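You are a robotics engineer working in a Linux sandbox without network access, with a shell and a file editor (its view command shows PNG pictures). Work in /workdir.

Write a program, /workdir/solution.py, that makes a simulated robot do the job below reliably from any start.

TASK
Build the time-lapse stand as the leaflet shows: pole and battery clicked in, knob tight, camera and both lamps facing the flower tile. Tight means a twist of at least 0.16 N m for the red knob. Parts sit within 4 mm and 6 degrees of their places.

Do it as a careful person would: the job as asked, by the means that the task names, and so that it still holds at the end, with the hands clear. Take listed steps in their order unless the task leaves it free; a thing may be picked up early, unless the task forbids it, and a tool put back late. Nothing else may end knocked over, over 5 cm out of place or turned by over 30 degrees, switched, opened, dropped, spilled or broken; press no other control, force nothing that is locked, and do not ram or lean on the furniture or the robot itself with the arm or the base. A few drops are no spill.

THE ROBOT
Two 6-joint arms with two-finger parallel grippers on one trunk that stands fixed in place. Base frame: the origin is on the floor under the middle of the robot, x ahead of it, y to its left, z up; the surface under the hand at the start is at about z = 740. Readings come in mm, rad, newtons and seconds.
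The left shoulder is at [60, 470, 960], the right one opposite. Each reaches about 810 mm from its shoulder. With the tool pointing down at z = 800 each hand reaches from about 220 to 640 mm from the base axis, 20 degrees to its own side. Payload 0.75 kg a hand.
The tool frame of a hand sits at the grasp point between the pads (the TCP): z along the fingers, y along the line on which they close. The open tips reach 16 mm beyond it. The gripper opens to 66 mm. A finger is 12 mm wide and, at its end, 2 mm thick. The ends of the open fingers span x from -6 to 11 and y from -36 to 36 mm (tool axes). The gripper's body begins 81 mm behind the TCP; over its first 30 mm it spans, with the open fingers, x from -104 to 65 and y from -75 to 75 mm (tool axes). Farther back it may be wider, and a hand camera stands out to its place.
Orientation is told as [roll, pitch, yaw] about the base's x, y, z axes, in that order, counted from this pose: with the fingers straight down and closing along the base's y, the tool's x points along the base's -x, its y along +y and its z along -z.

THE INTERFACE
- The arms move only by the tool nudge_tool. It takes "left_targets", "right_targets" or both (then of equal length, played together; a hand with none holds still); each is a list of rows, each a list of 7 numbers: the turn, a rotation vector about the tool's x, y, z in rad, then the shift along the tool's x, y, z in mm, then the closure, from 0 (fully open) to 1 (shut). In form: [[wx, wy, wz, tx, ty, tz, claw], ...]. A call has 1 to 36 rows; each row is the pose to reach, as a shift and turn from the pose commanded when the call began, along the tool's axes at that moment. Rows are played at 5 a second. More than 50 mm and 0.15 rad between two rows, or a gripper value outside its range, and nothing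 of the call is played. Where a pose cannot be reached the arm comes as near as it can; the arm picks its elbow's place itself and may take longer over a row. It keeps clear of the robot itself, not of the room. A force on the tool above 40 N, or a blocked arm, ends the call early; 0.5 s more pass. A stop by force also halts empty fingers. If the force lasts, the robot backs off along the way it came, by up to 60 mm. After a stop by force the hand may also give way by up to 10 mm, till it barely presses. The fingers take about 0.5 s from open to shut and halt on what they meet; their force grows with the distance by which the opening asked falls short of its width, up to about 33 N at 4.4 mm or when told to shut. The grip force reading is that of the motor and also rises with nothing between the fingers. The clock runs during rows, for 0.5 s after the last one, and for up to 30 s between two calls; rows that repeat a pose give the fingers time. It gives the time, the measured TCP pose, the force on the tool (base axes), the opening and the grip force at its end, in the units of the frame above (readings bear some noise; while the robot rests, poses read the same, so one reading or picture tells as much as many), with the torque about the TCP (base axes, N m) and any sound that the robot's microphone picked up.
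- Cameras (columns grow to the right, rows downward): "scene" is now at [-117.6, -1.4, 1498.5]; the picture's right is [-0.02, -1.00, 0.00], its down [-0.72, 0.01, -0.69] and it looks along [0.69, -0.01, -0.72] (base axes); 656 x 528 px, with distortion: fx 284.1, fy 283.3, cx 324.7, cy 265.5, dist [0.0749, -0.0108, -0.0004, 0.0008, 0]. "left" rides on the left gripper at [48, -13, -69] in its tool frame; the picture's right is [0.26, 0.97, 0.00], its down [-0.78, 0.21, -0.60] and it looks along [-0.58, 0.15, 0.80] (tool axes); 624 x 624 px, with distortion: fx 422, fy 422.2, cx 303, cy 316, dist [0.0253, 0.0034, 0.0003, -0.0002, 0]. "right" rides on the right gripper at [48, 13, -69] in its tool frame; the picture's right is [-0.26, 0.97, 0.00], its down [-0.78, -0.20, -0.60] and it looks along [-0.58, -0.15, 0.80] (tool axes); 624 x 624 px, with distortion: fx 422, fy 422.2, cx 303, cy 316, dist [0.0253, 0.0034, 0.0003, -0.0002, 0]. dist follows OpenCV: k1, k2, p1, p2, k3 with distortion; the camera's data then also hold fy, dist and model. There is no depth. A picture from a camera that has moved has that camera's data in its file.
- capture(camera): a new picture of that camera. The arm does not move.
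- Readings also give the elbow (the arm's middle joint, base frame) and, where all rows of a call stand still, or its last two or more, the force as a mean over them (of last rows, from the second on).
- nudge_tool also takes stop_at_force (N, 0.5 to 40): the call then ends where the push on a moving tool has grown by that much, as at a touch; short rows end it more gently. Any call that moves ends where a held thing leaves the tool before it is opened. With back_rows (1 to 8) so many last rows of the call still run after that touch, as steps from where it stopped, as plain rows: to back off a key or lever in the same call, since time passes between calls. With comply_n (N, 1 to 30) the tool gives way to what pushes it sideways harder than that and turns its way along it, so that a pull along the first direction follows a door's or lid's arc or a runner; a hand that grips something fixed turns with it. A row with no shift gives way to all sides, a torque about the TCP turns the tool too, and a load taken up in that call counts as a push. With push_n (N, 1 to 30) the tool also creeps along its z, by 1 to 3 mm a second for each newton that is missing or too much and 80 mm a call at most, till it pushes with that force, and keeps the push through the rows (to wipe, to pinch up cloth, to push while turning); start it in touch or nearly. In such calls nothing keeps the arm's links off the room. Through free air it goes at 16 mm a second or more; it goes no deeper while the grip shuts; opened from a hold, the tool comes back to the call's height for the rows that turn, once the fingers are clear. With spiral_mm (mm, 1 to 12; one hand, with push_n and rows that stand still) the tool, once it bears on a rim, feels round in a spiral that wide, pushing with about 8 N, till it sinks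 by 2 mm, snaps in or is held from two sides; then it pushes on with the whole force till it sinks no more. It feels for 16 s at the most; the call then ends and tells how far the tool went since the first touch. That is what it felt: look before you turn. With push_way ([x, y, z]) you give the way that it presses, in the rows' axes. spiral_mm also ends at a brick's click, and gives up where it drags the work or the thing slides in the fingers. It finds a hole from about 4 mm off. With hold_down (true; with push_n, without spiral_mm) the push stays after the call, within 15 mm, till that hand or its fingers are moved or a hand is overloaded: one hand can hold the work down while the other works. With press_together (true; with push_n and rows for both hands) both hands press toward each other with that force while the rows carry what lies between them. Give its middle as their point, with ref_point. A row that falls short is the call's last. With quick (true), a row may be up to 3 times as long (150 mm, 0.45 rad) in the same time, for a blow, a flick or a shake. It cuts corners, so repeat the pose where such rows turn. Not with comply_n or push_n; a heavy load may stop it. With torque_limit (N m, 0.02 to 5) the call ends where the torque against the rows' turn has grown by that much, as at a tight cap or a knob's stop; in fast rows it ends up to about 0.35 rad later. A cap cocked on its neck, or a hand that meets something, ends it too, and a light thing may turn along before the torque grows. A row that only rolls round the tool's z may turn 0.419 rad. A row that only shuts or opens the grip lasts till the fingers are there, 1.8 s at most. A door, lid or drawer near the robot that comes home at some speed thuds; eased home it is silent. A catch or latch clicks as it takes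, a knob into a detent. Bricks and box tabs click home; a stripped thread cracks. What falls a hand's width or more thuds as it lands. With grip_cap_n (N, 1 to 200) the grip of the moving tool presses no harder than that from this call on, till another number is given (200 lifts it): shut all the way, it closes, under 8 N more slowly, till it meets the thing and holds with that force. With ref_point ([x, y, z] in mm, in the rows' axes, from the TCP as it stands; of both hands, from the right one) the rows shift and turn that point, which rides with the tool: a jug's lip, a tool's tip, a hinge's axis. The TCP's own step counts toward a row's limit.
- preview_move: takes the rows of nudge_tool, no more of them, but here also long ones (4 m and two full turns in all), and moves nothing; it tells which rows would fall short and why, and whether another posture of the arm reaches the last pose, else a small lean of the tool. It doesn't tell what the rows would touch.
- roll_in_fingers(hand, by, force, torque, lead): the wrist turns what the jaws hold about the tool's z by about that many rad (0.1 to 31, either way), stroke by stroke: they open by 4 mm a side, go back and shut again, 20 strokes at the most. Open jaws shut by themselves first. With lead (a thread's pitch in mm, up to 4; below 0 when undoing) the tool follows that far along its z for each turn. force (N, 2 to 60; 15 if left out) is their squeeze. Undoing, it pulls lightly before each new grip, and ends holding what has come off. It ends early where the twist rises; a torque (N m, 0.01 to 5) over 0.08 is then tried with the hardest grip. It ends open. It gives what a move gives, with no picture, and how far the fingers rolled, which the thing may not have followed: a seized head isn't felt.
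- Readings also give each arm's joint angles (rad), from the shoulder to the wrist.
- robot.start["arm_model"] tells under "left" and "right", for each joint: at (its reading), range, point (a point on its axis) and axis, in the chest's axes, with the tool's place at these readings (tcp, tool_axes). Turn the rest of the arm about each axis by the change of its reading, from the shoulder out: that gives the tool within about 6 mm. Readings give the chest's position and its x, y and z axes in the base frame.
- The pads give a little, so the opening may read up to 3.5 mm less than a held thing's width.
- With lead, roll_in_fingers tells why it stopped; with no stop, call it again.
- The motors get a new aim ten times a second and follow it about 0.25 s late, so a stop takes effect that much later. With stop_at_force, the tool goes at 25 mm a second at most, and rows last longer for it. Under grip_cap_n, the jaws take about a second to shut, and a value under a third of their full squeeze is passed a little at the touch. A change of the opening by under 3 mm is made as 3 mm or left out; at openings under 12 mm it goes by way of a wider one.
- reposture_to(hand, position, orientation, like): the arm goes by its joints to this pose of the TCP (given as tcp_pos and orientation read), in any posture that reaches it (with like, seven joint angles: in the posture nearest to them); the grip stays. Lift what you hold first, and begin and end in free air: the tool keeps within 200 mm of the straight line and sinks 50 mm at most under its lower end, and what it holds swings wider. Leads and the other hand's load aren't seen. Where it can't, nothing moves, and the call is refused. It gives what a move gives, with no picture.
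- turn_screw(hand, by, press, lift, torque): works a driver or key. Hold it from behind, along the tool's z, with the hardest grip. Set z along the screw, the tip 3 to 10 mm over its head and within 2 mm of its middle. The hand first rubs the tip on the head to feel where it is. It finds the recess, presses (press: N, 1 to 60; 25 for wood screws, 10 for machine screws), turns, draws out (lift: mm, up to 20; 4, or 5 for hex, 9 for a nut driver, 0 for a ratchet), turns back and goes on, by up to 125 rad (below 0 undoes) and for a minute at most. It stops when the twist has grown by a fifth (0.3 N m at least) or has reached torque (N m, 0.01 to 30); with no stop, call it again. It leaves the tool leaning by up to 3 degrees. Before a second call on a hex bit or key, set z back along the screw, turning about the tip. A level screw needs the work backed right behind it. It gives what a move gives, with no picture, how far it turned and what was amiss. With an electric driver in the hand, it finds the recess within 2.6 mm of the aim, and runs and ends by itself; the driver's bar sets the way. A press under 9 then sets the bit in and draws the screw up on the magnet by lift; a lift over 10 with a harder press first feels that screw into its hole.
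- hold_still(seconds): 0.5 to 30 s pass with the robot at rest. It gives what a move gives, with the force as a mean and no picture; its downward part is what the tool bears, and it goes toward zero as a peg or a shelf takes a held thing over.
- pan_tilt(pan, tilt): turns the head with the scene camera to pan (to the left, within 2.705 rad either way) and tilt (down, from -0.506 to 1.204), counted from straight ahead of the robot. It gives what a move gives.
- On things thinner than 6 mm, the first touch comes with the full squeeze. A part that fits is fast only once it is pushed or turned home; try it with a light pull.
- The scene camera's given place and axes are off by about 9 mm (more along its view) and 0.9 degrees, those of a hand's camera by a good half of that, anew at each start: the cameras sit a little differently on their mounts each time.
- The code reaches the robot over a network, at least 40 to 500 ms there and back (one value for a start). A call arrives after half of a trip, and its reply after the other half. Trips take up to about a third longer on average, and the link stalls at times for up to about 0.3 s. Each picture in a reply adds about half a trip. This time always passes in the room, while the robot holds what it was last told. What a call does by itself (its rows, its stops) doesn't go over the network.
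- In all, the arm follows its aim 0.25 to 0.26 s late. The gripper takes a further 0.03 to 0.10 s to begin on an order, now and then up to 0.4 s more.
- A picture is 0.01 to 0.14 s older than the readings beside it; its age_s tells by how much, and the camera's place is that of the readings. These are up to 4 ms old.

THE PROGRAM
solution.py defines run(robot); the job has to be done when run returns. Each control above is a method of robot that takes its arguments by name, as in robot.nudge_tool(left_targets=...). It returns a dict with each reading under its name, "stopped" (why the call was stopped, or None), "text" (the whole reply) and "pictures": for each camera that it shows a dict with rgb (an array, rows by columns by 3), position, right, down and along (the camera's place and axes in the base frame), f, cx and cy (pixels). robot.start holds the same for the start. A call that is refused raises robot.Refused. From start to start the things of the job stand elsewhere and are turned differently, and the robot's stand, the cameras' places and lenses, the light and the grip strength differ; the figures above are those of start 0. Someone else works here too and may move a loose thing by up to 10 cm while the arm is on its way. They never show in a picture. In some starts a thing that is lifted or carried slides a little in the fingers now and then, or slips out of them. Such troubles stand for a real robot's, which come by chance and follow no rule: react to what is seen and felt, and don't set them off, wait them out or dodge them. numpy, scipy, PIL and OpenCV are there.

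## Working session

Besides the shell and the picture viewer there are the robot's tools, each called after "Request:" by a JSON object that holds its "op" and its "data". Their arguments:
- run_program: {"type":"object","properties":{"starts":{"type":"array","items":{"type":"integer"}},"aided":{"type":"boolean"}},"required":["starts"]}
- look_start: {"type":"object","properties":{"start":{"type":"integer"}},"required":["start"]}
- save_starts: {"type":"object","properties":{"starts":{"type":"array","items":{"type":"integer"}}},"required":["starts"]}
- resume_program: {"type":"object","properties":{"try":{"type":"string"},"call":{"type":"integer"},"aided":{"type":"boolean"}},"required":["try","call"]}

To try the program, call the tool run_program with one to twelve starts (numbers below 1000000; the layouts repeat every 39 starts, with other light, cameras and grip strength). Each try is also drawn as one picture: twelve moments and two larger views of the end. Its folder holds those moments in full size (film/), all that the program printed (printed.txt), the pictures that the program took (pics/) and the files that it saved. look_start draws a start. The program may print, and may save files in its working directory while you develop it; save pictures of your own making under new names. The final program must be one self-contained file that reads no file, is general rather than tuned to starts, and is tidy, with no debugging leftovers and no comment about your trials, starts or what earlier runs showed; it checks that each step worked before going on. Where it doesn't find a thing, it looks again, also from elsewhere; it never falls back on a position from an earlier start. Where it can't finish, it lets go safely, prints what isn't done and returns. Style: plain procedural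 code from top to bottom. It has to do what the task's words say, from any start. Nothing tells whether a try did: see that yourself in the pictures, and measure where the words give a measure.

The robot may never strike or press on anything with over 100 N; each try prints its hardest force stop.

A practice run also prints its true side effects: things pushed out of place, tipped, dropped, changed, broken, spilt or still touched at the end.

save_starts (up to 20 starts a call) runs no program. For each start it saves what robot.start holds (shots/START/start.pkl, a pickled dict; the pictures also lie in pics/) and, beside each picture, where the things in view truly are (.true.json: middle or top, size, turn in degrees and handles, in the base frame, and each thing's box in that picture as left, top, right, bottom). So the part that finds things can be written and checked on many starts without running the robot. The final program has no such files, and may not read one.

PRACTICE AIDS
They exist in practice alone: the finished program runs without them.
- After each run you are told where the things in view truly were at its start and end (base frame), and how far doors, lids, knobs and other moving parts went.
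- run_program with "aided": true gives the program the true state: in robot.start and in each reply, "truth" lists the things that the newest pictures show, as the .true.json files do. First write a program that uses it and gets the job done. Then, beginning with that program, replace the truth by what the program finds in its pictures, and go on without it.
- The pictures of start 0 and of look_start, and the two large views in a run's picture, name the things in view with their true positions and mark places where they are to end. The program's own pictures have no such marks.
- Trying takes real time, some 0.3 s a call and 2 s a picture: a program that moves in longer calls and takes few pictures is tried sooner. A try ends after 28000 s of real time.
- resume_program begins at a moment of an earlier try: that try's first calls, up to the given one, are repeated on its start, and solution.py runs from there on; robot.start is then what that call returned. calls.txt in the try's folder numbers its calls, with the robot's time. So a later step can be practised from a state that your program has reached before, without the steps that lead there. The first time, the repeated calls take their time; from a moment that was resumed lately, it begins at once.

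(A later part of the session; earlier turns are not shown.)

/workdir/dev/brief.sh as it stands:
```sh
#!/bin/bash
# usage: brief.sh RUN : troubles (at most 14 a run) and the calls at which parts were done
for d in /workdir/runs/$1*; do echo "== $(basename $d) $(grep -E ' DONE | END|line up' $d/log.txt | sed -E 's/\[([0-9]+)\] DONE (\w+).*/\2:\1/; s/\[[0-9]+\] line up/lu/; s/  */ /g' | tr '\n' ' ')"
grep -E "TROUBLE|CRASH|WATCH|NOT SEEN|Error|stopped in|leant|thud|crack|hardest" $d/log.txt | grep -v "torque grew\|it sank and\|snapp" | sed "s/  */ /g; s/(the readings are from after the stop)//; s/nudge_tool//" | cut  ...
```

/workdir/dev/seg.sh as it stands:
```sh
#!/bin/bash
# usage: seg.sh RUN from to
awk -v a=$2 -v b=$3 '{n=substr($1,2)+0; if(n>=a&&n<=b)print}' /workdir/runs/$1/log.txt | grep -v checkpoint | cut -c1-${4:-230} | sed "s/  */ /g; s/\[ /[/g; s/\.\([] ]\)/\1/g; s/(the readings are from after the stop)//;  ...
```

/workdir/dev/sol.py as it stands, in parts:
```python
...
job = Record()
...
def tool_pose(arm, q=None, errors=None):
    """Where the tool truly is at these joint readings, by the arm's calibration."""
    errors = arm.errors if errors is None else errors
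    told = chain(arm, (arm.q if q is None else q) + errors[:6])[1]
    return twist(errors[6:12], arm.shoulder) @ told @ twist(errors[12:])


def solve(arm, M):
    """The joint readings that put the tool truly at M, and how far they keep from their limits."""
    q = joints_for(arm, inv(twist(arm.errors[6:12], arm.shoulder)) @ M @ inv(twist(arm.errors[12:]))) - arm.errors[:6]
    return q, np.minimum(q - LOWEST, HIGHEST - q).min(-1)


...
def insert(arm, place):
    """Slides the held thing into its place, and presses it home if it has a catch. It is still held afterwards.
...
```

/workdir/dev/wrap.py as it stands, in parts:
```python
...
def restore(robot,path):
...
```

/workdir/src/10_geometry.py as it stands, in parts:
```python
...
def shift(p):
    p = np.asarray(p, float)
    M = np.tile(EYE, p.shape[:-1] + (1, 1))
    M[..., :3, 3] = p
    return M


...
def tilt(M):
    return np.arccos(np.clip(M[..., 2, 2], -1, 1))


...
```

Request:
{"op": "run_program", "data": {"starts": [13,2,42,57,69,77,45,47]}}

```text
start 13: the program ran to its end; ended at 1760 s after 939 calls; force stops 0; side effects: none; picture: runs/058_start13/film.png
truly, at the start (base frame, mm): stand base middle [592.0, 24.0, 763.0], turned 4.0 degrees; flower tile middle [420.0, -273.0, 754.0], turned -64.0 degrees; camera boom middle [531.0, -168.0, 765.0], turned -91.0 degrees; counterweight middle [457.0, 370.0, 756.0], turned -83.0 degrees; little camera middle [628.0, -296.0, 765.0], turned 102.0 degrees; little lamp middle [585.0, 218.0, 752.0], turned 56.0 degrees; little lamp middle [542.0, 285.0, 800.0], turned -83.0 degrees; orange battery middle [531.0, 380.0, 764.0], turned -83.0 degrees; square pole middle [611.0, 390.0, 833.0], turned -83.0 degrees; red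 knob middle [500.0, 178.0, 752.0], turned 66.0 degrees; boom and camera board middle [527.0, -220.0, 748.0], turned -91.0 degrees; pole and lamp board middle [547.0, 336.0, 750.0], turned -83.0 degrees
truly, at the end (base frame, mm): stand base middle [440.0, 6.0, 763.0], turned -4.0 degrees; flower tile middle [437.0, -34.0, 768.0], turned 86.0 degrees; camera boom middle [442.0, 39.0, 919.0], turned -4.0 degrees; counterweight middle [448.0, 123.0, 920.0], turned 41.0 degrees; little camera middle [437.0, -33.0, 912.0], turned 176.0 degrees; little lamp middle [342.0, -28.0, 814.0], turned 86.0 degrees; orange battery middle [522.0, 66.0, 778.0], turned -4.0 degrees; square pole middle [444.0, 71.0, 847.0], turned -94.0 degrees; red knob middle [444.0, 71.0, 937.0], turned 114.0 degrees
The stand is built.

start 2: the program ran to its end; ended at 1810 s after 1064 calls; force stops 0; side effects: none; picture: runs/058_start2/film.png
truly, at the start (base frame, mm): stand base middle [569.0, 42.0, 763.0], turned -88.0 degrees; flower tile middle [428.0, -299.0, 754.0], turned -94.0 degrees; camera boom middle [501.0, -206.0, 765.0], turned 94.0 degrees; counterweight middle [436.0, 327.0, 756.0], turned 166.0 degrees; little camera middle [667.0, -244.0, 758.0], turned 77.0 degrees; little lamp middle [601.0, 283.0, 756.0], turned 38.0 degrees; little lamp middle [525.0, 232.0, 760.0], turned 25.0 degrees; orange battery middle [521.0, 390.0, 759.0], turned 103.0 degrees; square pole middle [587.0, 352.0, 833.0], turned -95.0 degrees; red knob middle [424.0, 272.0, 758.0], turned -95.0 degrees; pole and lamp board middle [513.0, 314.0, 750.0], turned -95.0 degrees; boom and camera board middle [494.0, -258.0, 748.0], turned -98.0 degrees
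truly, at the end (base frame, mm): stand base middle [403.0, 9.0, 763.0], turned -89.0 degrees; flower tile middle [362.0, 7.0, 768.0], turned -178.0 degrees; camera boom middle [436.0, 10.0, 919.0], turned -89.0 degrees; counterweight middle [520.0, 11.0, 920.0], turned 71.0 degrees; little camera middle [363.0, 9.0, 913.0], turned 91.0 degrees; little lamp middle [361.0, 103.0, 814.0], turned 2.0 degrees; little lamp middle [365.0, -88.0, 814.0], turned -179.0 degrees; orange battery middle [470.0, -67.0, 779.0], turned -88.0 degrees; square pole middle [468.0, 11.0, 847.0], turned -179.0 degrees; red knob middle [468.0, 11.0, 937.0], turned 152.0 degrees; pole and lamp board middle [509.0, 317.0, 750.0], turned -95.0 degrees; boom and camera board middle [494.0, -258.0, 748.0], turned -98.0 degrees
The stand is built.

start 42: the program ran to its end; ended at 1299 s after 707 calls; force stops 0; side effects: none; picture: runs/058_start42/film.png
truly, at the start (base frame, mm): stand base middle [445.0, 58.0, 763.0], turned -87.0 degrees; flower tile middle [319.0, -292.0, 754.0], turned -75.0 degrees; camera boom middle [368.0, -128.0, 765.0], turned -88.0 degrees; counterweight middle [327.0, 385.0, 756.0], turned -144.0 degrees; little camera middle [663.0, -281.0, 758.0], turned 62.0 degrees; little lamp middle [510.0, 299.0, 752.0], turned 77.0 degrees; little lamp middle [408.0, 286.0, 800.0], turned -99.0 degrees; orange battery middle [452.0, 371.0, 759.0], turned -99.0 degrees; square pole middle [504.0, 367.0, 833.0], turned -99.0 degrees; red knob middle [315.0, 320.0, 758.0], turned -7.0 degrees; pole and lamp board middle [428.0, 333.0, 750.0], turned -99.0 degrees; boom and camera board middle [402.0, -212.0, 748.0], turned -87.0 degrees
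truly, at the end (base frame, mm): stand base middle [345.0, 67.0, 763.0], turned -76.0 degrees; flower tile middle [307.0, 59.0, 768.0], turned -166.0 degrees; camera boom middle [377.0, 76.0, 919.0], turned -76.0 degrees; counterweight middle [458.0, 96.0, 921.0], turned 69.0 degrees; little camera middle [306.0, 59.0, 912.0], turned 104.0 degrees; little lamp middle [283.0, 151.0, 814.0], turned 14.0 degrees; little lamp middle [329.0, -34.0, 814.0], turned -166.0 degrees; orange battery middle [427.0, 7.0, 778.0], turned 104.0 degrees; square pole middle [408.0, 83.0, 847.0], turned -166.0 degrees; red knob middle [408.0, 83.0, 937.0], turned 32.0 degrees; pole and lamp board middle [434.0, 326.0, 750.0], turned -99.0 degrees; boom and camera board middle [402.0, -212.0, 748.0], turned -87.0 degrees
The stand is built.

start 57: the program ran to its end; ended at 1421 s after 727 calls; force stops 0; side effects: none; picture: runs/058_start57/film.png
truly, at the start (base frame, mm): stand base middle [457.0, 56.0, 763.0], turned -94.0 degrees; flower tile middle [299.0, -311.0, 754.0], turned 162.0 degrees; camera boom middle [363.0, -169.0, 765.0], turned 91.0 degrees; counterweight middle [308.0, 210.0, 756.0], turned -121.0 degrees; little camera middle [522.0, -295.0, 765.0], turned 116.0 degrees; little lamp middle [442.0, 267.0, 755.0], turned 156.0 degrees; little lamp middle [299.0, 393.0, 752.0], turned 45.0 degrees; orange battery middle [375.0, 323.0, 759.0], turned -78.0 degrees; square pole middle [478.0, 345.0, 833.0], turned -90.0 degrees; red knob middle [322.0, 292.0, 758.0], turned 97.0 degrees; pole and lamp board middle [408.0, 300.0, 750.0], turned -90.0 degrees; boom and camera board middle [410.0, -252.0, 748.0], turned -88.0 degrees
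truly, at the end (base frame, mm): stand base middle [309.0, 48.0, 763.0], turned -93.0 degrees; flower tile middle [269.0, 50.0, 768.0], turned 87.0 degrees; camera boom middle [341.0, 46.0, 919.0], turned -93.0 degrees; counterweight middle [425.0, 43.0, 920.0], turned 34.0 degrees; little camera middle [269.0, 50.0, 913.0], turned 87.0 degrees; little lamp middle [274.0, 145.0, 814.0], turned -2.0 degrees; little lamp middle [264.0, -45.0, 814.0], turned 177.0 degrees; orange battery middle [370.0, -33.0, 778.0], turned 87.0 degrees; square pole middle [374.0, 45.0, 847.0], turned -93.0 degrees; red knob middle [374.0, 45.0, 937.0], turned -153.0 degrees; pole and lamp board middle [399.0, 304.0, 750.0], turned -88.0 degrees; boom and camera board middle [410.0, -252.0, 748.0], turned -88.0 degrees
The stand is built.

start 69: the program ran to its end; ended at 2078 s after 1035 calls; force stops 7, the hardest at 62 N; side effects: none; picture: runs/058_start69/film.png
truly, at the start (base frame, mm): stand base middle [458.0, 95.0, 763.0], turned -90.0 degrees; flower tile middle [292.0, -202.0, 754.0], turned -23.0 degrees; camera boom middle [427.0, -84.0, 765.0], turned 92.0 degrees; counterweight middle [335.0, 404.0, 756.0], turned 179.0 degrees; little camera middle [617.0, -181.0, 758.0], turned 22.0 degrees; little lamp middle [500.0, 345.0, 800.0], turned -90.0 degrees; little lamp middle [420.0, 344.0, 800.0], turned -90.0 degrees; orange battery middle [440.0, 417.0, 759.0], turned -169.0 degrees; square pole middle [501.0, 440.0, 833.0], turned -90.0 degrees; red knob middle [362.0, 340.0, 758.0], turned -77.0 degrees; boom and camera board middle [408.0, -165.0, 748.0], turned -90.0 degrees; pole and lamp board middle [431.0, 394.0, 750.0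], turned -90.0 degrees; camera stand leaflet middle [703.0, 178.0, 873.0], turned -84.0 degrees
truly, at the end (base frame, mm): stand base middle [328.0, 61.0, 766.0], turned -98.0 degrees; flower tile middle [289.0, 67.0, 771.0], turned 82.0 degrees; camera boom middle [380.0, 457.0, 768.0], turned 60.0 degrees; counterweight middle [430.0, 389.0, 756.0], turned 49.0 degrees; little camera middle [617.0, -181.0, 758.0], turned 22.0 degrees; little lamp middle [276.0, -24.0, 819.0], turned 172.0 degrees; little lamp middle [301.0, 162.0, 815.0], turned -8.0 degrees; orange battery middle [381.0, -25.0, 783.0], turned 81.0 degrees; square pole middle [381.0, 460.0, 850.0], turned 59.0 degrees; red knob middle [413.0, 436.0, 764.0], turned -172.0 degrees; boom and camera board middle [408.0, -165.0, 748.0], turned -90.0 degrees; pole and lamp board middle [408.0, 329.0, 750.0], turned -114.0 degrees
Stopped: the knob is not in its place
Not drawn back: no free way for the right arm
Not done: knob, camera, weight

start 77: the program ran to its end; ended at 1440 s after 744 calls; force stops 0; side effects: none; picture: runs/058_start77/film.png
truly, at the start (base frame, mm): stand base middle [473.0, 95.0, 763.0], turned -90.0 degrees; flower tile middle [377.0, -257.0, 754.0], turned -86.0 degrees; camera boom middle [541.0, -107.0, 765.0], turned -105.0 degrees; counterweight middle [365.0, 432.0, 756.0], turned 71.0 degrees; little camera middle [533.0, -217.0, 765.0], turned 125.0 degrees; little lamp middle [550.0, 258.0, 751.0], turned 115.0 degrees; little lamp middle [556.0, 327.0, 752.0], turned 88.0 degrees; orange battery middle [462.0, 373.0, 759.0], turned -3.0 degrees; square pole middle [538.0, 397.0, 833.0], turned -94.0 degrees; red knob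 middle [388.0, 283.0, 758.0], turned -78.0 degrees; boom and camera board middle [438.0, -166.0, 748.0], turned -90.0 degrees; pole and lamp board middle [465.0, 357.0, 750.0], turned -94.0 degrees
truly, at the end (base frame, mm): stand base middle [357.0, 80.0, 763.0], turned -84.0 degrees; flower tile middle [317.0, 76.0, 768.0], turned -175.0 degrees; camera boom middle [390.0, 83.0, 919.0], turned -84.0 degrees; counterweight middle [474.0, 92.0, 920.0], turned -58.0 degrees; little camera middle [318.0, 74.0, 913.0], turned 97.0 degrees; little lamp middle [327.0, -19.0, 814.0], turned -174.0 degrees; little lamp middle [308.0, 171.0, 814.0], turned 6.0 degrees; orange battery middle [429.0, 9.0, 778.0], turned 96.0 degrees; square pole middle [421.0, 86.0, 847.0], turned 6.0 degrees; red knob middle [421.0, 86.0, 937.0], turned 36.0 degrees; pole and lamp board middle [465.0, 356.0, 750.0], turned -94.0 degrees
The stand is built.

start 45: the program ran to its end; ended at 1502 s after 761 calls; force stops 0; side effects: none; picture: runs/058_start45/film.png
truly, at the start (base frame, mm): stand base middle [492.0, 27.0, 763.0], turned -90.0 degrees; flower tile middle [321.0, -300.0, 754.0], turned 180.0 degrees; camera boom middle [393.0, -174.0, 765.0], turned -82.0 degrees; counterweight middle [323.0, 345.0, 756.0], turned -90.0 degrees; little camera middle [563.0, -254.0, 758.0], turned -85.0 degrees; little lamp middle [457.0, 217.0, 760.0], turned -28.0 degrees; little lamp middle [374.0, 265.0, 755.0], turned -48.0 degrees; orange battery middle [515.0, 301.0, 759.0], turned 4.0 degrees; square pole middle [478.0, 345.0, 833.0], turned -90.0 degrees; red knob middle [343.0, 192.0, 752.0], turned -112.0 degrees; boom and camera board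 middle [408.0, -215.0, 748.0], turned -90.0 degrees; pole and lamp board middle [408.0, 300.0, 750.0], turned -90.0 degrees
truly, at the end (base frame, mm): stand base middle [307.0, 32.0, 763.0], turned -92.0 degrees; flower tile middle [267.0, 34.0, 768.0], turned -2.0 degrees; camera boom middle [340.0, 31.0, 919.0], turned -92.0 degrees; counterweight middle [424.0, 27.0, 921.0], turned 126.0 degrees; little camera middle [267.0, 34.0, 912.0], turned -92.0 degrees; little lamp middle [263.0, -62.0, 814.0], turned 178.0 degrees; little lamp middle [271.0, 129.0, 814.0], turned -2.0 degrees; orange battery middle [369.0, -49.0, 779.0], turned -92.0 degrees; square pole middle [372.0, 30.0, 847.0], turned 178.0 degrees; red knob middle [372.0, 30.0, 937.0], turned -68.0 degrees; pole and lamp board middle [405.0, 304.0, 750.0], turned -90.0 degrees; boom and camera board middle [408.0, -215.0, 748.0], turned -90.0 degrees
The stand is built.

start 47: the program ran to its end; ended at 1315 s after 704 calls; force stops 0; side effects: none; picture: runs/058_start47/film.png
truly, at the start (base frame, mm): stand base middle [541.0, -85.0, 763.0], turned 0.0 degrees; flower tile middle [363.0, -391.0, 754.0], turned -42.0 degrees; camera boom middle [518.0, -250.0, 765.0], turned -84.0 degrees; counterweight middle [356.0, 246.0, 756.0], turned 140.0 degrees; little camera middle [531.0, -434.0, 761.0], turned -109.0 degrees; little lamp middle [357.0, 88.0, 749.0], turned -103.0 degrees; little lamp middle [463.0, 80.0, 752.0], turned 133.0 degrees; orange battery middle [448.0, 292.0, 759.0], turned -76.0 degrees; square pole middle [528.0, 245.0, 833.0], turned -90.0 degrees; red knob middle [418.0, 177.0, 758.0], turned 115.0 degrees; boom and camera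 board middle [456.0, -314.0, 748.0], turned -90.0 degrees; pole and lamp board middle [458.0, 200.0, 750.0], turned -90.0 degrees
truly, at the end (base frame, mm): stand base middle [379.0, -95.0, 763.0], turned 2.0 degrees; flower tile middle [380.0, -135.0, 768.0], turned -88.0 degrees; camera boom middle [378.0, -62.0, 919.0], turned 1.0 degrees; counterweight middle [376.0, 23.0, 920.0], turned -112.0 degrees; little camera middle [379.0, -135.0, 913.0], turned 1.0 degrees; little lamp middle [476.0, -132.0, 814.0], turned -88.0 degrees; little lamp middle [285.0, -138.0, 814.0], turned 92.0 degrees; orange battery middle [455.0, -27.0, 778.0], turned 2.0 degrees; square pole middle [377.0, -30.0, 847.0], turned -88.0 degrees; red knob middle [377.0, -30.0, 937.0], turned 107.0 degrees; boom and camera board middle [456.0, -314.0, 748.0], turned -90.0 degrees
The stand is built.
```

```bash
cd /workdir; dev/brief.sh 058 150 12
```

```text
== 058_start13 battery:172 tile:203 lamp:256 lamp:306 pole:363 boom:394 knob:866 camera:893 weight:924 lu [-0.8 -0.3] [939] END 
[497] TROUBLE the fingers do not get round the knob
[564] TROUBLE the left arm cannot follow a straight line there
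[567] TROUBLE in recover the left arm cannot follow a straight line there
[570] TROUBLE in recover the left arm cannot follow a straight line there
[573] TROUBLE in recover the left arm cannot follow a straight line there
[576] TROUBLE in recover the left arm cannot follow a straight line there
[578] TROUBLE no free way for the left arm
[581] TROUBLE in recover the left arm cannot follow a straight line there
[584] TROUBLE in recover the left arm cannot follow a straight line there
[587] TROUBLE in recover the left arm cannot follow a straight line there
[590] TROUBLE in recover the left arm cannot follow a straight line there
[687] TROUBLE no hand can turn the knob
== 058_start2 battery:236 tile:274 lamp:356 lamp:405 pole:436 boom:489 knob:987 camera:1020 weight:1054 lu [-1.4 -1.6] [1064] END 
[70] TROUBLE the base is not where it was
== 058_start42 battery:205 tile:241 lamp:288 lamp:353 pole:392 boom:440 knob:629 camera:663 weight:690 lu [-1.3 -0.9] [707] END 
[113] TROUBLE the left hand is blocked
[298] TROUBLE the fingers do not get round the lamp
== 058_start45 battery:267 tile:294 lamp:358 lamp:387 pole:460 boom:495 knob:685 camera:716 weight:744 lu [-0.2 -0.5] [761] END 
[83]  {} | stopped in row 3 (left hand): the held thing left the tool; 
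[124] TROUBLE the left hand is blocked
[393] TROUBLE the pole is not where it was
[426] TROUBLE no hand can bring the pole to its place
[517] TROUBLE the left arm cannot follow a straight line there
[520] TROUBLE in recover the left arm cannot follow a straight line there
[523] TROUBLE in recover the left arm cannot follow a straight line there
[526] TROUBLE in recover the left arm cannot follow a straight line there
[529] TROUBLE in recover the left arm cannot follow a straight line there
== 058_start47 battery:211 tile:238 lamp:312 lamp:386 pole:416 boom:447 knob:629 camera:663 weight:694 lu [-1.8 -1.8] [704] END 
[161]  {} | stopped in row 8 (left hand): the held thing left the tool; 
[161] TROUBLE the left arm was stopped on its way: stopped in row 8 (left hand): the held thing left the tool; the commanded pose is now the measured 
[321] TROUBLE the left hand is blocked
== 058_start57 battery:267 tile:294 lamp:348 lamp:393 pole:426 boom:457 knob:633 camera:661 weight:698 lu [4.6 4.5] lu [0.4 0.2] [727] END 
[112]  {} | stopped in row 2 (left hand): the held thing left the tool; 
[133] TROUBLE the left hand is blocked
[197]  {} | heard: thud / stopped in row 8 (left hand): the held thing left the tool; 
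[197] TROUBLE the left arm was stopped on its way: stopped in row 8 (left hand): the held thing left the tool; the commanded pose is now the measured 
== 058_start69 battery:211 tile:241 lamp:269 lamp:294 pole:325 boom:370 [1035] END 
[81]  {} | stopped in row 3 (left hand): the held thing left the tool; 
[394] TROUBLE the left arm cannot follow a straight line there
[397] TROUBLE in recover the left arm cannot follow a straight line there
[400] TROUBLE in recover the left arm cannot follow a straight line there
[403] TROUBLE in recover the left arm cannot follow a straight line there
[406] TROUBLE in recover the left arm cannot follow a straight line there
[486] TROUBLE the fingers do not get round the knob
[565] TROUBLE no free way for the right arm
[568]  {} | stopped in row 15 (left hand): the force on the tool passed its limit at 62 N ; 
[568] TROUBLE in recover the left arm was stopped on its way: stopped in row 15 (left hand): the force on the tool passed its limit at 62 N ; the comm
[573] TROUBLE in recover the left hand is blocked
[578] TROUBLE in recover the left hand is blocked
== 058_start77 battery:269 tile:303 lamp:368 lamp:416 pole:443 boom:478 knob:665 camera:691 weight:719 lu [-3.5 -3.3] lu [1.9 1.6] [744] END 
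```

View /workdir/runs/058_start69/film.png

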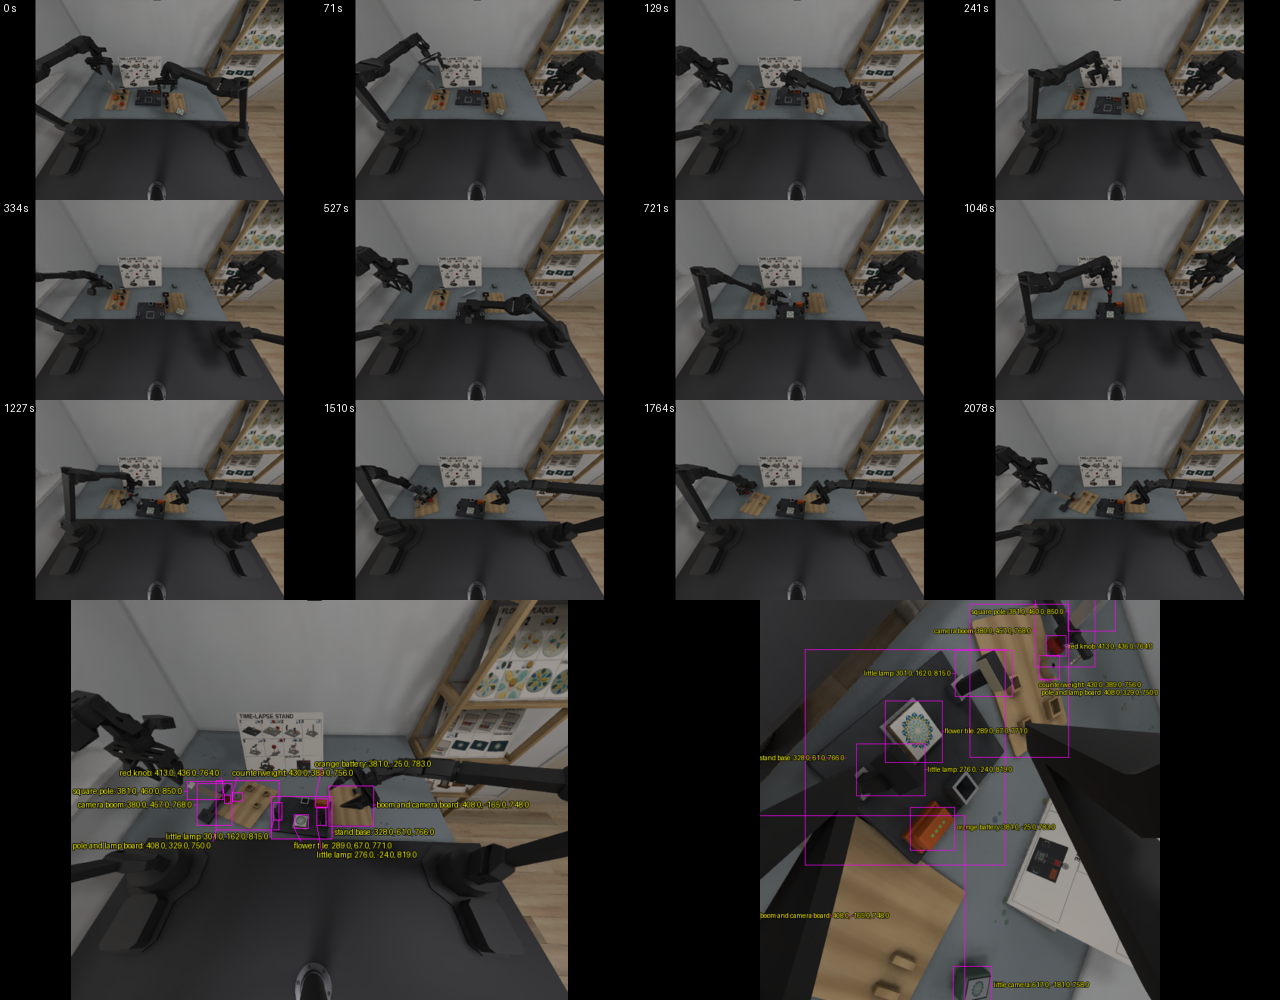

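```bash
cd /workdir; cat dev/seg.sh | tail -2; dev/seg.sh 058_start69 370 412 170; echo ...; dev/seg.sh 058_start69 468 492 170; echo ...; dev/seg.sh 058_start69 545 575 200
```

```text
# usage: seg.sh RUN from to
awk -v a=$2 -v b=$3 '{n=substr($1,2)+0; if(n>=a&&n<=b)print}' /workdir/runs/$1/log.txt | grep -v checkpoint | cut -c1-${4:-230} | sed "s/  */ /g; s/\[ /[/g; s/\.\([] ]\)/\1/g; s/(the readings are from after the stop)//; s/the commanded pose is now the measured one//"
[370] holder base 0.88 224 [0.2 -0.1 0 0.2 0.4 1 ]
[370] sits? boom 0.88 0.9 424.26
[370] sits boom 0.88 424 [2.5 0 -0.5 -0.2 1 0.1]
[370] DONE boom [327 63 919] yaw -90 tilt 0
[371] travel left [1.0, 2.0, -2.0, 3.0, 5.0, 0.0] [1.0, 1.0, 1.0, -1.0, -1.0, -1.0] [-0.4 0.5 -0.2]
[374] travel left [1.0, -2.0, 1.0, 1.0, 0.0, 0.0] [-1.0, 1.0, -1.0, 1.0, 1.0, -1.0] [0.2 0.5 0.8]
[375] plan knob [365 337 757] yaw -137 tilt 1 3.2 l w35 z27 14>14 to [359 63]S
[376] travel left [-3.0, 3.0, 1.0, 7.0, 0.0, -8.0] [1.0, -1.0, 1.0, -1.0, -1.0, 1.0] [-1.2 0.3 -1.3]
[377] seen knob 0.89 78 [0.3 -1.5 -0 -0.4 -0.3 0.9]
[378] settle [-0 -0.1 0.1 -0.2 0.5 -0.1] [0.4 -0.6 3.1]
[379] settle [-0.1 -0.1 -0.1 1.1 -1.2 0.3] [1.4 0 3 ]
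[380] settle [0.1 -0.3 0.1 2 -0.2 1.6] [0.5 0.8 2.7]
[381] settle [0 0.5 -0.2 -1.7 1 -1.7] [0.6 -0.1 3.5]
[382] closed left 35.3 32.8 [0 0.5 -0.2 -1.7 1 -1.7]
[384] grip knob 0.76 72 [0 0.3 -0 0.8 0.1 -1 ]
[385] travel left [-1.0, -1.0, 1.0, -1.0, -2.0, -0.0] [-0.6383972542796092, 1.0, 1.0, 1.0, -1.0, -1.0] [-0.4 -0.4 0.2]
[386] grip knob 0.88 72 [-0 -0.8 0 0.3 -0.1 0.1]
[386] holder boom 0.9 114 [-0.1 -0.2 -0.7 0.6 -0.2 -0.5]
[388] hover 0 [-0.2 0.1 -0 0.5 0.6 -0.6]
[391] knob down [0.3 0.3 0.2 -0.2 1.2 7.5] [1.7 -1.3 0.5]
[392] stroke 3 179.95 [0.5 -2.1 -0.8] [-2.2 2.3 2.4] [-0.22, 0.08, 0.06] 32.8
[394] TROUBLE the left arm cannot follow a straight line there
[397] TROUBLE in recover the left arm cannot follow a straight line there
[400] TROUBLE in recover the left arm cannot follow a straight line there
[403] TROUBLE in recover the left arm cannot follow a straight line there
[406] TROUBLE in recover the left arm cannot follow a straight line there
[412] travel left [7.0, -3.0, -4.0, -8.0, 5.0, 7.0] [-1.0, -1.0, 1.0, 1.0, -1.0, -1.0] [1.2 1.8 1.7]
...
[468] settle [-0.4 -0.2 0.3 1.2 -1.2 5.1] [4.7 -6.5 1.8]
[469] closed left 35.3 32.8 [-0.4 -0.2 0.3 1.2 -1.2 5.1]
[469] turn 3 left 0.01 [-0.7 -0.1 4.9]
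[470] stroke 3 179.96 [1.3 -2.2 -0.4] [11 -14 -3.7] [0.1, -0.06, 0.01] 32.8
[476] travel left [-1.0, 6.0, -2.0, 2.0, 10.0, -5.0] [1.0, -1.0, 1.0, 1.0, 1.0, -1.0] [-0.9 1 -2.2]
[477] seen knob 0.95 73 [-0 -0 0.3 0.6 -0.6 -0.4]
[478] settle [-0.3 0 -0.2 -0.8 1 3.4] [-2.3 3.2 -0.2]
[479] settle [-0.5 -0.3 -0.3 -0.7 -0.1 4 ] [3.2 -3.9 1.4]
[480] settle [-0.3 -0.1 -0 -1.1 0.4 3.5] [4.9 -5.6 3.1]
[481] settle [-0.3 -0.4 -0.2 -0.1 -0.1 1.3] [5.5 -7.6 2.1]
[482] settle [-0.1 -0.2 0.1 0.4 -0.8 2 ] [4.8 -7.2 1.4]
[483] settle [0.2 0.3 0 0.8 -2.2 -2.1] [3.2 -5.2 1.8]
[484] settle [0.8 0.6 0 -1 0.4 -6.5] [-0.6 -1.3 3.5]
[486] TROUBLE the fingers do not get round the knob
...
[545] travel left [-3.0, -5.0, 16.0, -0.0, -7.0, -0.0] [-1.0, 1.0, -1.0, -1.0, -1.0, -1.0] [-2.4 0.1 -2.4]
[546] grip knob 0.76 70 [0 3.4 0 -0.8 0 1 ]
[546] holder boom None
[547] travel left [4.0, 5.0, 12.0, 6.0, -5.0, 7.0] [1.0, -1.0, 1.0, -1.0, -1.0, -1.0] [1.5 2.6 -7.2]
[548] holder boom None
[550] travel right [-0.0, 4.0, -10.0, -10.0, 4.0, 8.0] [-1.0, -1.0, 1.0, 1.0, -1.0, 1.0] [1.8 0.4 1.2]
[552] travel right [-2.0, 7.0, -12.0, 1.0, 5.0, 0.0] [-1.0, 1.0, -1.0, 1.0, 1.0, 1.0] [1.7 0.5 0.1]
[555] travel left [-6.0, -8.0, 28.0, 1.0, -6.0, 1.0] [-1.0, 1.0, -1.0, 1.0, 1.0, -1.0] [-4.6 0.9 -4 ]
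[556] grip knob 0.83 69 [-0 1.2 0 -0.4 -0.1 -0.3]
[556] holder boom None
[557] travel left [1.0, 10.0, -0.0, 11.0, -3.0, -1.0] [1.0, -1.0, 1.0, -1.0, -1.0, 1.0] [2.3 0.9 -6.6]
[558] holder boom None
[560] travel right [5.0, 11.0, -13.0, 1.0, 4.0, 4.0] [1.0, -1.0, 1.0, -1.0, -1.0, -1.0] [-1.2 3 -1.7]
[562] travel right [-6.0, -3.0, 2.0, 8.0, 8.0, -10.0] [1.0, -1.0, 1.0, 1.0, -1.0, -1.0] [0.3 -1.7 0.4]
[564] travel left [-2.0, 2.0, -3.0, 0.0, 8.0, 2.0] [-1.0, 1.0, -1.0, 1.0, 1.0, -1.0] [-1.6 0.2 -0.5]
[565] grip knob 0.82 69 [-0 -0.5 0 0 -0 -0.2]
[565] holder boom None
[565] TROUBLE no free way for the right arm
[568] nudge_tool {} | stopped in row 15 (left hand): the force on the tool passed its limit at 62 N ; 
[568] travel left [0.0, 0.0, 0.0, 0.0, 0.0, 0.0] [0.0, 0.0, 0.0, 0.0, 0.0, 0.0] [0 0 0]
[568] TROUBLE in recover the left arm was stopped on its way: stopped in row 15 (left hand): the force on the tool passed its limit at 62 N ; the commanded pose i
[571] travel left [35.0, -12.0, 9.0, 3.0, -24.0, -67.0] [1.0, 1.0, 1.0, 1.0, -1.0, -1.0] [11 13.8 3.8]
[572] grip knob 0.47 69 [-0 -13.9 -0 -9.3 0.2 0.7]
[573] settle [1.5 3.1 -3.6 -16.7 -11.6 -25.3] [-9.4 9.7 29.7]
[573] TROUBLE in recover the left hand is blocked
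```

```bash
cd /workdir; dev/seg.sh 058_start13 488 500 150; echo ...; dev/seg.sh 058_start13 550 580 150; echo ...;  dev/seg.sh 058_start45 500 535 150
```

```text
[490] travel left [-1.0, 8.0, -10.0, 4.0, 5.0, 1.0] [-1.0, 1.0, -1.0, 1.0, 1.0, -1.0] [0.8 -0.2 -1.5]
[491] seen knob 0.88 82 [0 0 -0.2 -0.5 0.1 1 ]
[492] settle [-0.2 -0.1 0 -0.4 -0.1 2.6] [12.4 -14.9 3.1]
[493] settle [-0.1 0 -0.2 1.2 -0.1 -1.9] [1.3 -1.7 4 ]
[494] settle [-0.2 -0.2 -0.2 -0.7 -0.5 1.9] [-2.9 3.3 1.8]
[495] settle [-0.4 -0.4 -0.1 0.3 -0.9 7.6] [2.2 -2.4 0 ]
[497] TROUBLE the fingers do not get round the knob
...
[555] travel left [-0.0, 4.0, -4.0, -2.0, -2.0, 1.0] [-1.0, 1.0, 1.0, 1.0, -1.0, -1.0] [0.3 -1.4 -0.5]
[556] seen knob 0.9 94 [-0 -0.2 -1.7 0.8 -0.2 1.5]
[557] settle [-0 -0 -0 -1 1 0.2] [-5 5.7 -0.2]
[558] settle [-0.2 -0.1 0 1.2 0.1 -0.4] [-5.3 7.4 -0.4]
[559] closed left 35.3 33.1 [-0.2 -0.1 0 1.2 0.1 -0.4]
[559] turn 3 left 37.7 [-0.7 -0.2 2.7]
[560] stroke 2 120.43 [-3.9 -2.4 -0.9] [-15.6 10.3 0.2] [-0.32, -0.16, 0.13] 33.1
[564] TROUBLE the left arm cannot follow a straight line there
[567] TROUBLE in recover the left arm cannot follow a straight line there
[570] TROUBLE in recover the left arm cannot follow a straight line there
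[573] TROUBLE in recover the left arm cannot follow a straight line there
[576] TROUBLE in recover the left arm cannot follow a straight line there
[578] TROUBLE no free way for the left arm
...
[500] plan knob [346 187 751] yaw -173 tilt 1 3.84 l w35 z27 22>22 to [373 25]S
[501] travel left [0.0, 6.0, 0.0, 0.0, 3.0, 3.0] [-1.0, -1.0, 1.0, 1.0, -1.0, 1.0] [-1.2 0.7 -2.1]
[502] seen knob 0.84 80 [0.4 -1 0.3 0.5 -0.7 0.3]
[503] settle [-0.3 -0 0 -0.2 -1.4 1 ] [-1 1 3.3]
[504] settle [0.3 -0 -0.2 -0.7 0.6 -0.8] [-3.6 4 3.1]
[505] closed left 35.3 32.9 [0.3 -0 -0.2 -0.7 0.6 -0.8]
[507] grip knob 0.7 75 [0 -0.2 -0 -0.6 0 -0.6]
[508] travel left [-1.0, -1.0, -1.0, 0.0, 3.0, 0.0] [1.0, 1.0, 1.0, 1.0, -1.0, -1.0] [-0.7 0.1 0.6]
[509] grip knob 0.78 76 [0 0 -0 0.4 0.2 -0.3]
[509] holder boom 0.82 120 [0 -0.2 -0.2 0.1 -0.8 -1.1]
[511] hover 0 [0.1 -0 -0 -0.6 0.3 0.9]
[514] knob down [0.3 -0.1 -0.2 0.7 0.9 10.5] [-0.4 -0.2 -1.3]
[515] stroke 2 120.53 [-1.8 0.2 -2.8] [-12.3 13.8 -2.8] [-0.53, -0.05, 0.07] 32.7
[517] TROUBLE the left arm cannot follow a straight line there
[520] TROUBLE in recover the left arm cannot follow a straight line there
[523] TROUBLE in recover the left arm cannot follow a straight line there
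[526] TROUBLE in recover the left arm cannot follow a straight line there
[529] TROUBLE in recover the left arm cannot follow a straight line there
[532] travel left [1.0, 1.0, -1.0, -0.0, 3.0, 2.0] [-1.0, -1.0, 1.0, 1.0, -1.0, 1.0] [0.4 0.6 -0.2]
[534] travel left [-1.0, 0.0, 2.0, -3.0, -0.0, -3.0] [-1.0, 1.0, 1.0, 1.0, 1.0, 1.0] [-0.8 0 -1.2]
[535] holder boom 0.77 352 [-0.2 -1 -0.3 -1.1 -1.4 -3.6]
[535] sits? knob 0.91 0.99 49.2
[535] sits knob 0.91 49 [1.2 -0.4 0.5 -0.1 -0.5 3.7]
[535] holder boom 0.73 346 [-0.2 -1.4 0.4 0.5 0.1 -2.1]
[535] sits? knob 0.87 0.92 83.4
[535] sits knob 0.87 83 [0.1 -0.8 -0.5 -0.7 -0.5 -0.5]
```

```bash
cd /workdir; dev/seg.sh 058_start69 486 545 170 | grep -v "travel"; cat > /tmp/q.py <<'EOF'
import re,sys
t=open('/workdir/runs/058_start69/calls.txt').read().split('\n')
print(len(t)); print('\n'.join(l[:260] for l in t[388:398]))
EOF
python /tmp/q.py
```

```text
[486] TROUBLE the fingers do not get round the knob
[504] holder boom 0.85 348 [-0 -0.9 -0.6 0.5 -0.5 -3.7]
[504] sits? knob 0.94 0.99 51.0
[504] sits knob 0.94 51 [1.4 -0.6 0.4 -0.5 -0.7 4.7]
[504] holder boom None
[504] plan knob [359 64 941] yaw 151 tilt 1 3.48 l w35 z25 14>15 to [357 64]S
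[506] seen knob 0.95 44 [-0.1 -0 -0.5 -0.4 0.5 -0.1]
[507] settle [-0.3 -0 0.2 1.3 -0.7 5.6] [4.1 -8.7 1.3]
[508] settle [0.1 0.2 -0.1 0.3 0.8 -4.5] [1.4 -2.9 3 ]
[509] settle [0.3 0.3 -0.1 -0.6 0.6 -2.7] [1.4 -3.6 2.4]
[510] settle [-0.3 -0.3 0 -0.8 -0.4 3.7] [0.6 -0.2 2.5]
[511] settle [-0.2 -0.2 0.1 -0.8 0 2.1] [0.3 -0.8 2.8]
[512] settle [-0.2 0 -0.4 1.5 0 -0.1] [1.9 -2.7 2.9]
[513] closed left 35.3 32.8 [-0.2 0 -0.4 1.5 0 -0.1]
[515] grip knob 0.83 68 [-0 15.1 0 -2.2 -0.1 2.1]
[517] grip knob 0.74 68 [0 -2.4 -0.1 -0.4 -0 4.4]
[517] holder boom None
[518] nudge_tool {} | heard: pop
[519] holder boom None
1036
389 852.2 s nudge_tool
390 853.3 s reposture_to
391 854.3 s nudge_tool
392 862.6 s nudge_tool
393 863.7 s nudge_tool
394 865.2 s nudge_tool
395 866.3 s reposture_to
396 867.5 s nudge_tool
397 868.8 s nudge_tool
398 869.9 s reposture_to
```

```bash
cd /workdir; ls runs/058_start69/ck_* runs/058_start45/ck_* runs/058_start13/ck_* | xargs -n1 basename | tr '\n' ' '; cat > /tmp/q.py <<'EOF'
import sys,os; sys.path.insert(0,'/workdir/dev'); os.chdir('/tmp')
from wrap import *
for ck in sys.argv[1:]:
    restore(None,'/workdir/runs/'+ck+'.pkl'); a=job.arms[0]
    print(ck,'q',a.q,'tcp',tool_pose(a)[:3,3],'tilt',np.degrees(np.pi-tilt(tool_pose(a))),'err',a.errors[:6],a.errors[9:12])
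    for d in (0,15,30,45): print(d,*solve(a,tool_pose(a)@shift(-d*Z)))
EOF
echo; python /tmp/q.py $(cd runs; ls 058_start69/ck_40[6-9].pkl 058_start69/ck_41[01].pkl 058_start45/ck_53[01].pkl 058_start45/ck_529.pkl 058_start13/ck_57[6-7].pkl 2>/dev/null | sed 's/.pkl//')
```

```text
ck_104.pkl ck_140.pkl ck_172.pkl ck_203.pkl ck_256.pkl ck_276.pkl ck_306.pkl ck_363.pkl ck_394.pkl ck_420.pkl ck_504.pkl ck_578.pkl ck_592.pkl ck_691.pkl ck_738.pkl ck_752.pkl ck_778.pkl ck_803.pkl ck_817.pkl ck_831.pkl ck_866.pkl ck_893.pkl ck_924.pkl ck_158.pkl ck_190.pkl ck_212.pkl ck_232.pkl ck_267.pkl ck_294.pkl ck_322.pkl ck_353.pkl ck_358.pkl ck_387.pkl ck_397.pkl ck_422.pkl ck_430.pkl ck_460.pkl ck_495.pkl ck_531.pkl ck_685.pkl ck_716.pkl ck_744.pkl ck_138.pkl ck_170.pkl ck_211.pkl ck_241.pkl ck_269.pkl ck_294.pkl ck_325.pkl ck_345.pkl ck_370.pkl ck_411.pkl ck_496.pkl ck_583.pkl ck_633.pkl ck_677.pkl ck_704.pkl ck_746.pkl ck_785.pkl ck_825.pkl ck_848.pkl ck_875.pkl ck_900.pkl ck_927.pkl ck_968.pkl ck_996.pkl 
058_start45/ck_531 q [-0.84  0.89  0.62 -0.3   1.8   1.78] tcp [371.18  25.06 937.48] tilt 22.998490927778008 err [ 0.01 -0.   -0.01 -0.07 -0.01  0.01] [ 0.05  1.7  -0.95]
0 [-0.84  0.89  0.62 -0.3   1.8   1.78] 0.12613715710784956
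15 [-0.83  0.93  0.51 -0.3   1.87  1.76] 0.011859613636477695
30 [-0.82  1.02  0.28 -0.32  2.01  1.72] -0.21919765867425928
45 [-0.81  1.04  0.21 -0.33  2.06  1.7 ] -0.2889209622306006
058_start69/ck_411 q [-0.9   0.79  0.75 -0.06  1.89  2.76] tcp [358.17  65.5  948.62] tilt 15.321167206022615 err [-0.   -0.   -0.01 -0.01 -0.03 -0.01] [-2.   -0.26 -0.42]
0 [-0.9   0.79  0.75 -0.06  1.89  2.76] 0.1886584464149026
15 [-0.9   0.82  0.64 -0.07  1.97  2.76] 0.14345292715516
30 [-0.9   0.88  0.48 -0.07  2.07  2.75] -0.014330576930381311
45 [-0.89  1.    0.2  -0.08  2.23  2.74] -0.29235574244094487
```

```bash
cd /workdir; cat > dev/settle.py <<'EOF'
import re,sys,glob,numpy as np
from collections import defaultdict
st=defaultdict(list)
for f in [f for r in sys.argv[1:] for f in sorted(glob.glob('/workdir/runs/%s*/log.txt'%r))]:
    name=None; S=[]
    for l in open(f):
        m=re.match(r'\[\d+\] seen (\w+)',l)
        if m: name=m[1]; S=[]
        elif '] settle' in l and name: S.append([float(x) for x in re.findall(r'-?\d+\.?\d*',l.split('settle')[1].split(']')[0])])
        elif ('] closed' in l or 'TROUBLE' in l) and name and S:
            st[name].append((len(S),np.hypot(*S[-1][3:5]),abs(S[-1][5]),np.abs(np.array(S)[:,5]).max(),'TROUBLE' in l)); name=None
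for k,v in st.items():
    v=np.array(v); print('%-8s n %3d settles %.1f  >=6: %.2f lat %.1f/%.1f  z %.1f/%.1f  maxz>4: %.2f trouble %d'%(k,len(v),v[:,0].mean(),(v[:,0]>=6).mean(),v[:,1].mean(),v[:,1].max(),v[:,2].mean(),v[:,2].max(),(v[:,3]>4).mean(),v[:,4].sum()))
EOF
python dev/settle.py 057 058; for s in "42 108 114" "42 293 299" "45 78 84" "45 119 125" "47 316 322" "57 107 113" "57 128 134"; do set -- $s; echo "-- $1"; dev/seg.sh 058_start$1 $2 $3 130 | grep -v travel; done
```

```text
base     n  43 settles 3.1  >=6: 0.12 lat 1.0/6.4  z 0.9/10.4  maxz>4: 0.09 trouble 2
battery  n  38 settles 3.2  >=6: 0.11 lat 1.1/11.7  z 1.1/14.9  maxz>4: 0.05 trouble 1
tile     n  18 settles 3.2  >=6: 0.00 lat 0.9/2.4  z 0.5/1.3  maxz>4: 0.00 trouble 0
lamp     n  72 settles 2.9  >=6: 0.06 lat 0.8/4.3  z 0.8/10.5  maxz>4: 0.06 trouble 2
pole     n  27 settles 3.7  >=6: 0.19 lat 1.1/3.1  z 1.2/7.7  maxz>4: 0.19 trouble 1
boom     n  25 settles 3.2  >=6: 0.12 lat 0.8/2.1  z 0.6/1.4  maxz>4: 0.04 trouble 0
knob     n 296 settles 3.3  >=6: 0.12 lat 0.9/2.8  z 1.4/13.0  maxz>4: 0.26 trouble 14
camera   n  25 settles 3.1  >=6: 0.08 lat 1.6/7.8  z 1.8/10.7  maxz>4: 0.24 trouble 3
weight   n  15 settles 3.0  >=6: 0.07 lat 1.0/2.2  z 0.6/1.8  maxz>4: 0.13 trouble 0
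-- 42
[108] lights 1 battery [452 369 757] yaw -99 tilt 91
[108] plan battery [452 369 757] yaw -99 tilt 91 15.02 l w56 z33 15>14 to [270 518]; l w56 z30 45>44 to [426 4]S
[108] or move boom [367 -129 765] yaw -88 tilt 0 18.58 r w32 z19 0>0 to [488 -429]
[108] or move pole [504 365 831] yaw -99 tilt 0 17.66 l w26 z77 52>37 to [587 426]
[108] or move lamp [510 296 751] yaw 76 tilt 86 1015.02 []
[108] or move lamp [408 284 799] yaw -99 tilt 0 20.23 l w13 z95 56>28 to [330 558]
[108] or move weight [327 384 755] yaw 48 tilt 0 18.67 l w38 z19 7>7 to [308 473]
[111] seen battery 1.0 84 [-0.6 0.4 0.2 0.2 0 0.4]
[112] settle [-0.2 -0.2 0.1 0.7 0 -0.1] [-6.7 1.3 3.4]
[113] settle [0.8 2.4 -1 -11.7 -0.5 -14.9] [-9.7 5.1 26.8]
[113] TROUBLE the left hand is blocked
-- 42
[294] seen lamp 0.91 110 [-0.4 -0.7 -0.1 0 -0.1 -0.1]
[295] settle [0 0.2 -0.1 -0.7 0.8 0.7] [2.9 -1.2 2.3]
[296] settle [0.3 0.7 0 -4 2 -8.3] [-5.5 3.1 12 ]
[297] settle [0.4 1.1 0.4 -4.1 1.9 -8.2] [-2.8 0.1 18.2]
[298] settle [0.6 0.9 -0.4 -3.9 1.7 -8 ] [-6.9 1.8 21.1]
[298] TROUBLE the fingers do not get round the lamp
-- 45
[78] drag [-10.7 -5.3 0 ] [-6.7 -6.7 0 ] 1.3 [17.4 -4.8 -0.7] 36.0
[79] drag [-12 -6.6 0 ] [-0.6 -0.1 0 ] 1.64 [17.6 -6.2 -2.4] 36.0
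[80] drag [-12.2 -6.7 0 ] [2.9 3.8 0 ] 2.06 [17.6 -5.9 -3.2] 36.0
[81] drag [-11.6 -5.9 0 ] [4.9 4.7 0 ] 1.83 [15.8 -6.6 -2.6] 36.0
[82] drag [-10.6 -5 0 ] [1.6 2.9 0 ] 1.56 [14.1 -8.2 -3.1] 36.0
[83] nudge_tool {} | stopped in row 3 (left hand): the held thing left the tool; 
[83] drag [-10.3 -4.4 0 ] [37.8 26.7 -0 ] -0.06 [-0.3 3.5 1 ] 0.0
-- 45
[121] pull base [362 20 763] yaw -94 tilt 0 2.26 0.94 0 left 1.34 [312.7 26.6] -92.35
[123] seen base 0.82 292 [0.1 -0.1 0 1.1 -0.1 -0.9]
[124] settle [1.2 0.4 -0.1 -3.2 5.6 -9 ] [-5.5 6.1 1.7]
[124] TROUBLE the left hand is blocked
-- 47
[316] plan lamp [464 85 751] yaw 133 tilt 79 12.44 l w18 z66 18>60 to [281 -133]S; r w44 z96 0>0 to [281 -133]S
[319] seen lamp 0.97 127 [-0.1 -0.1 -0 0.3 -0.2 0.5]
[320] settle [-0.4 -0.4 0.1 -1.9 -0.8 3.5] [2.2 -1.1 2 ]
[321] settle [-0.4 -0.4 0.1 0.7 -2 10.5] [6.5 -3.4 0.4]
[321] TROUBLE the left hand is blocked
-- 57
[107] drag [-9.6 -3.9 0 ] [-9.4 -9.1 0 ] 0.06 [17.7 -5 -4.8] 36.1
[108] drag [-11.5 -5.7 0 ] [-5.9 -7 0 ] 0.05 [13 3.7 -3.5] 35.9
[109] drag [-12.7 -7.1 0 ] [-3.5 -1.4 0 ] 1.15 [18.7 -3.5 -6.9] 35.9
[110] drag [-13.4 -7.4 0 ] [1.3 2.7 0 ] 2.1 [16.6 -4.1 -7.2] 35.9
[111] drag [-13.1 -6.9 0 ] [4.1 5.2 0 ] 2.69 [16 -5.2 -1.6] 35.9
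[112] nudge_tool {} | stopped in row 2 (left hand): the held thing left the tool; 
[112] drag [-12.3 -5.8 0 ] [44.6 33 0 ] 2.21 [-0.6 3.3 0 ] 0.0
-- 57
[130] pull base [368 38 762] yaw -95 tilt 0 2.52 0.66 0 left 1.29 [309.2 46 ] -93.0
[132] seen base 0.96 457 [-0 0.1 0 0.2 0 0.9]
[133] settle [1.1 0.9 0.3 -2.3 4.1 -10.4] [-6.6 8.1 2.4]
[133] TROUBLE the left hand is blocked
```

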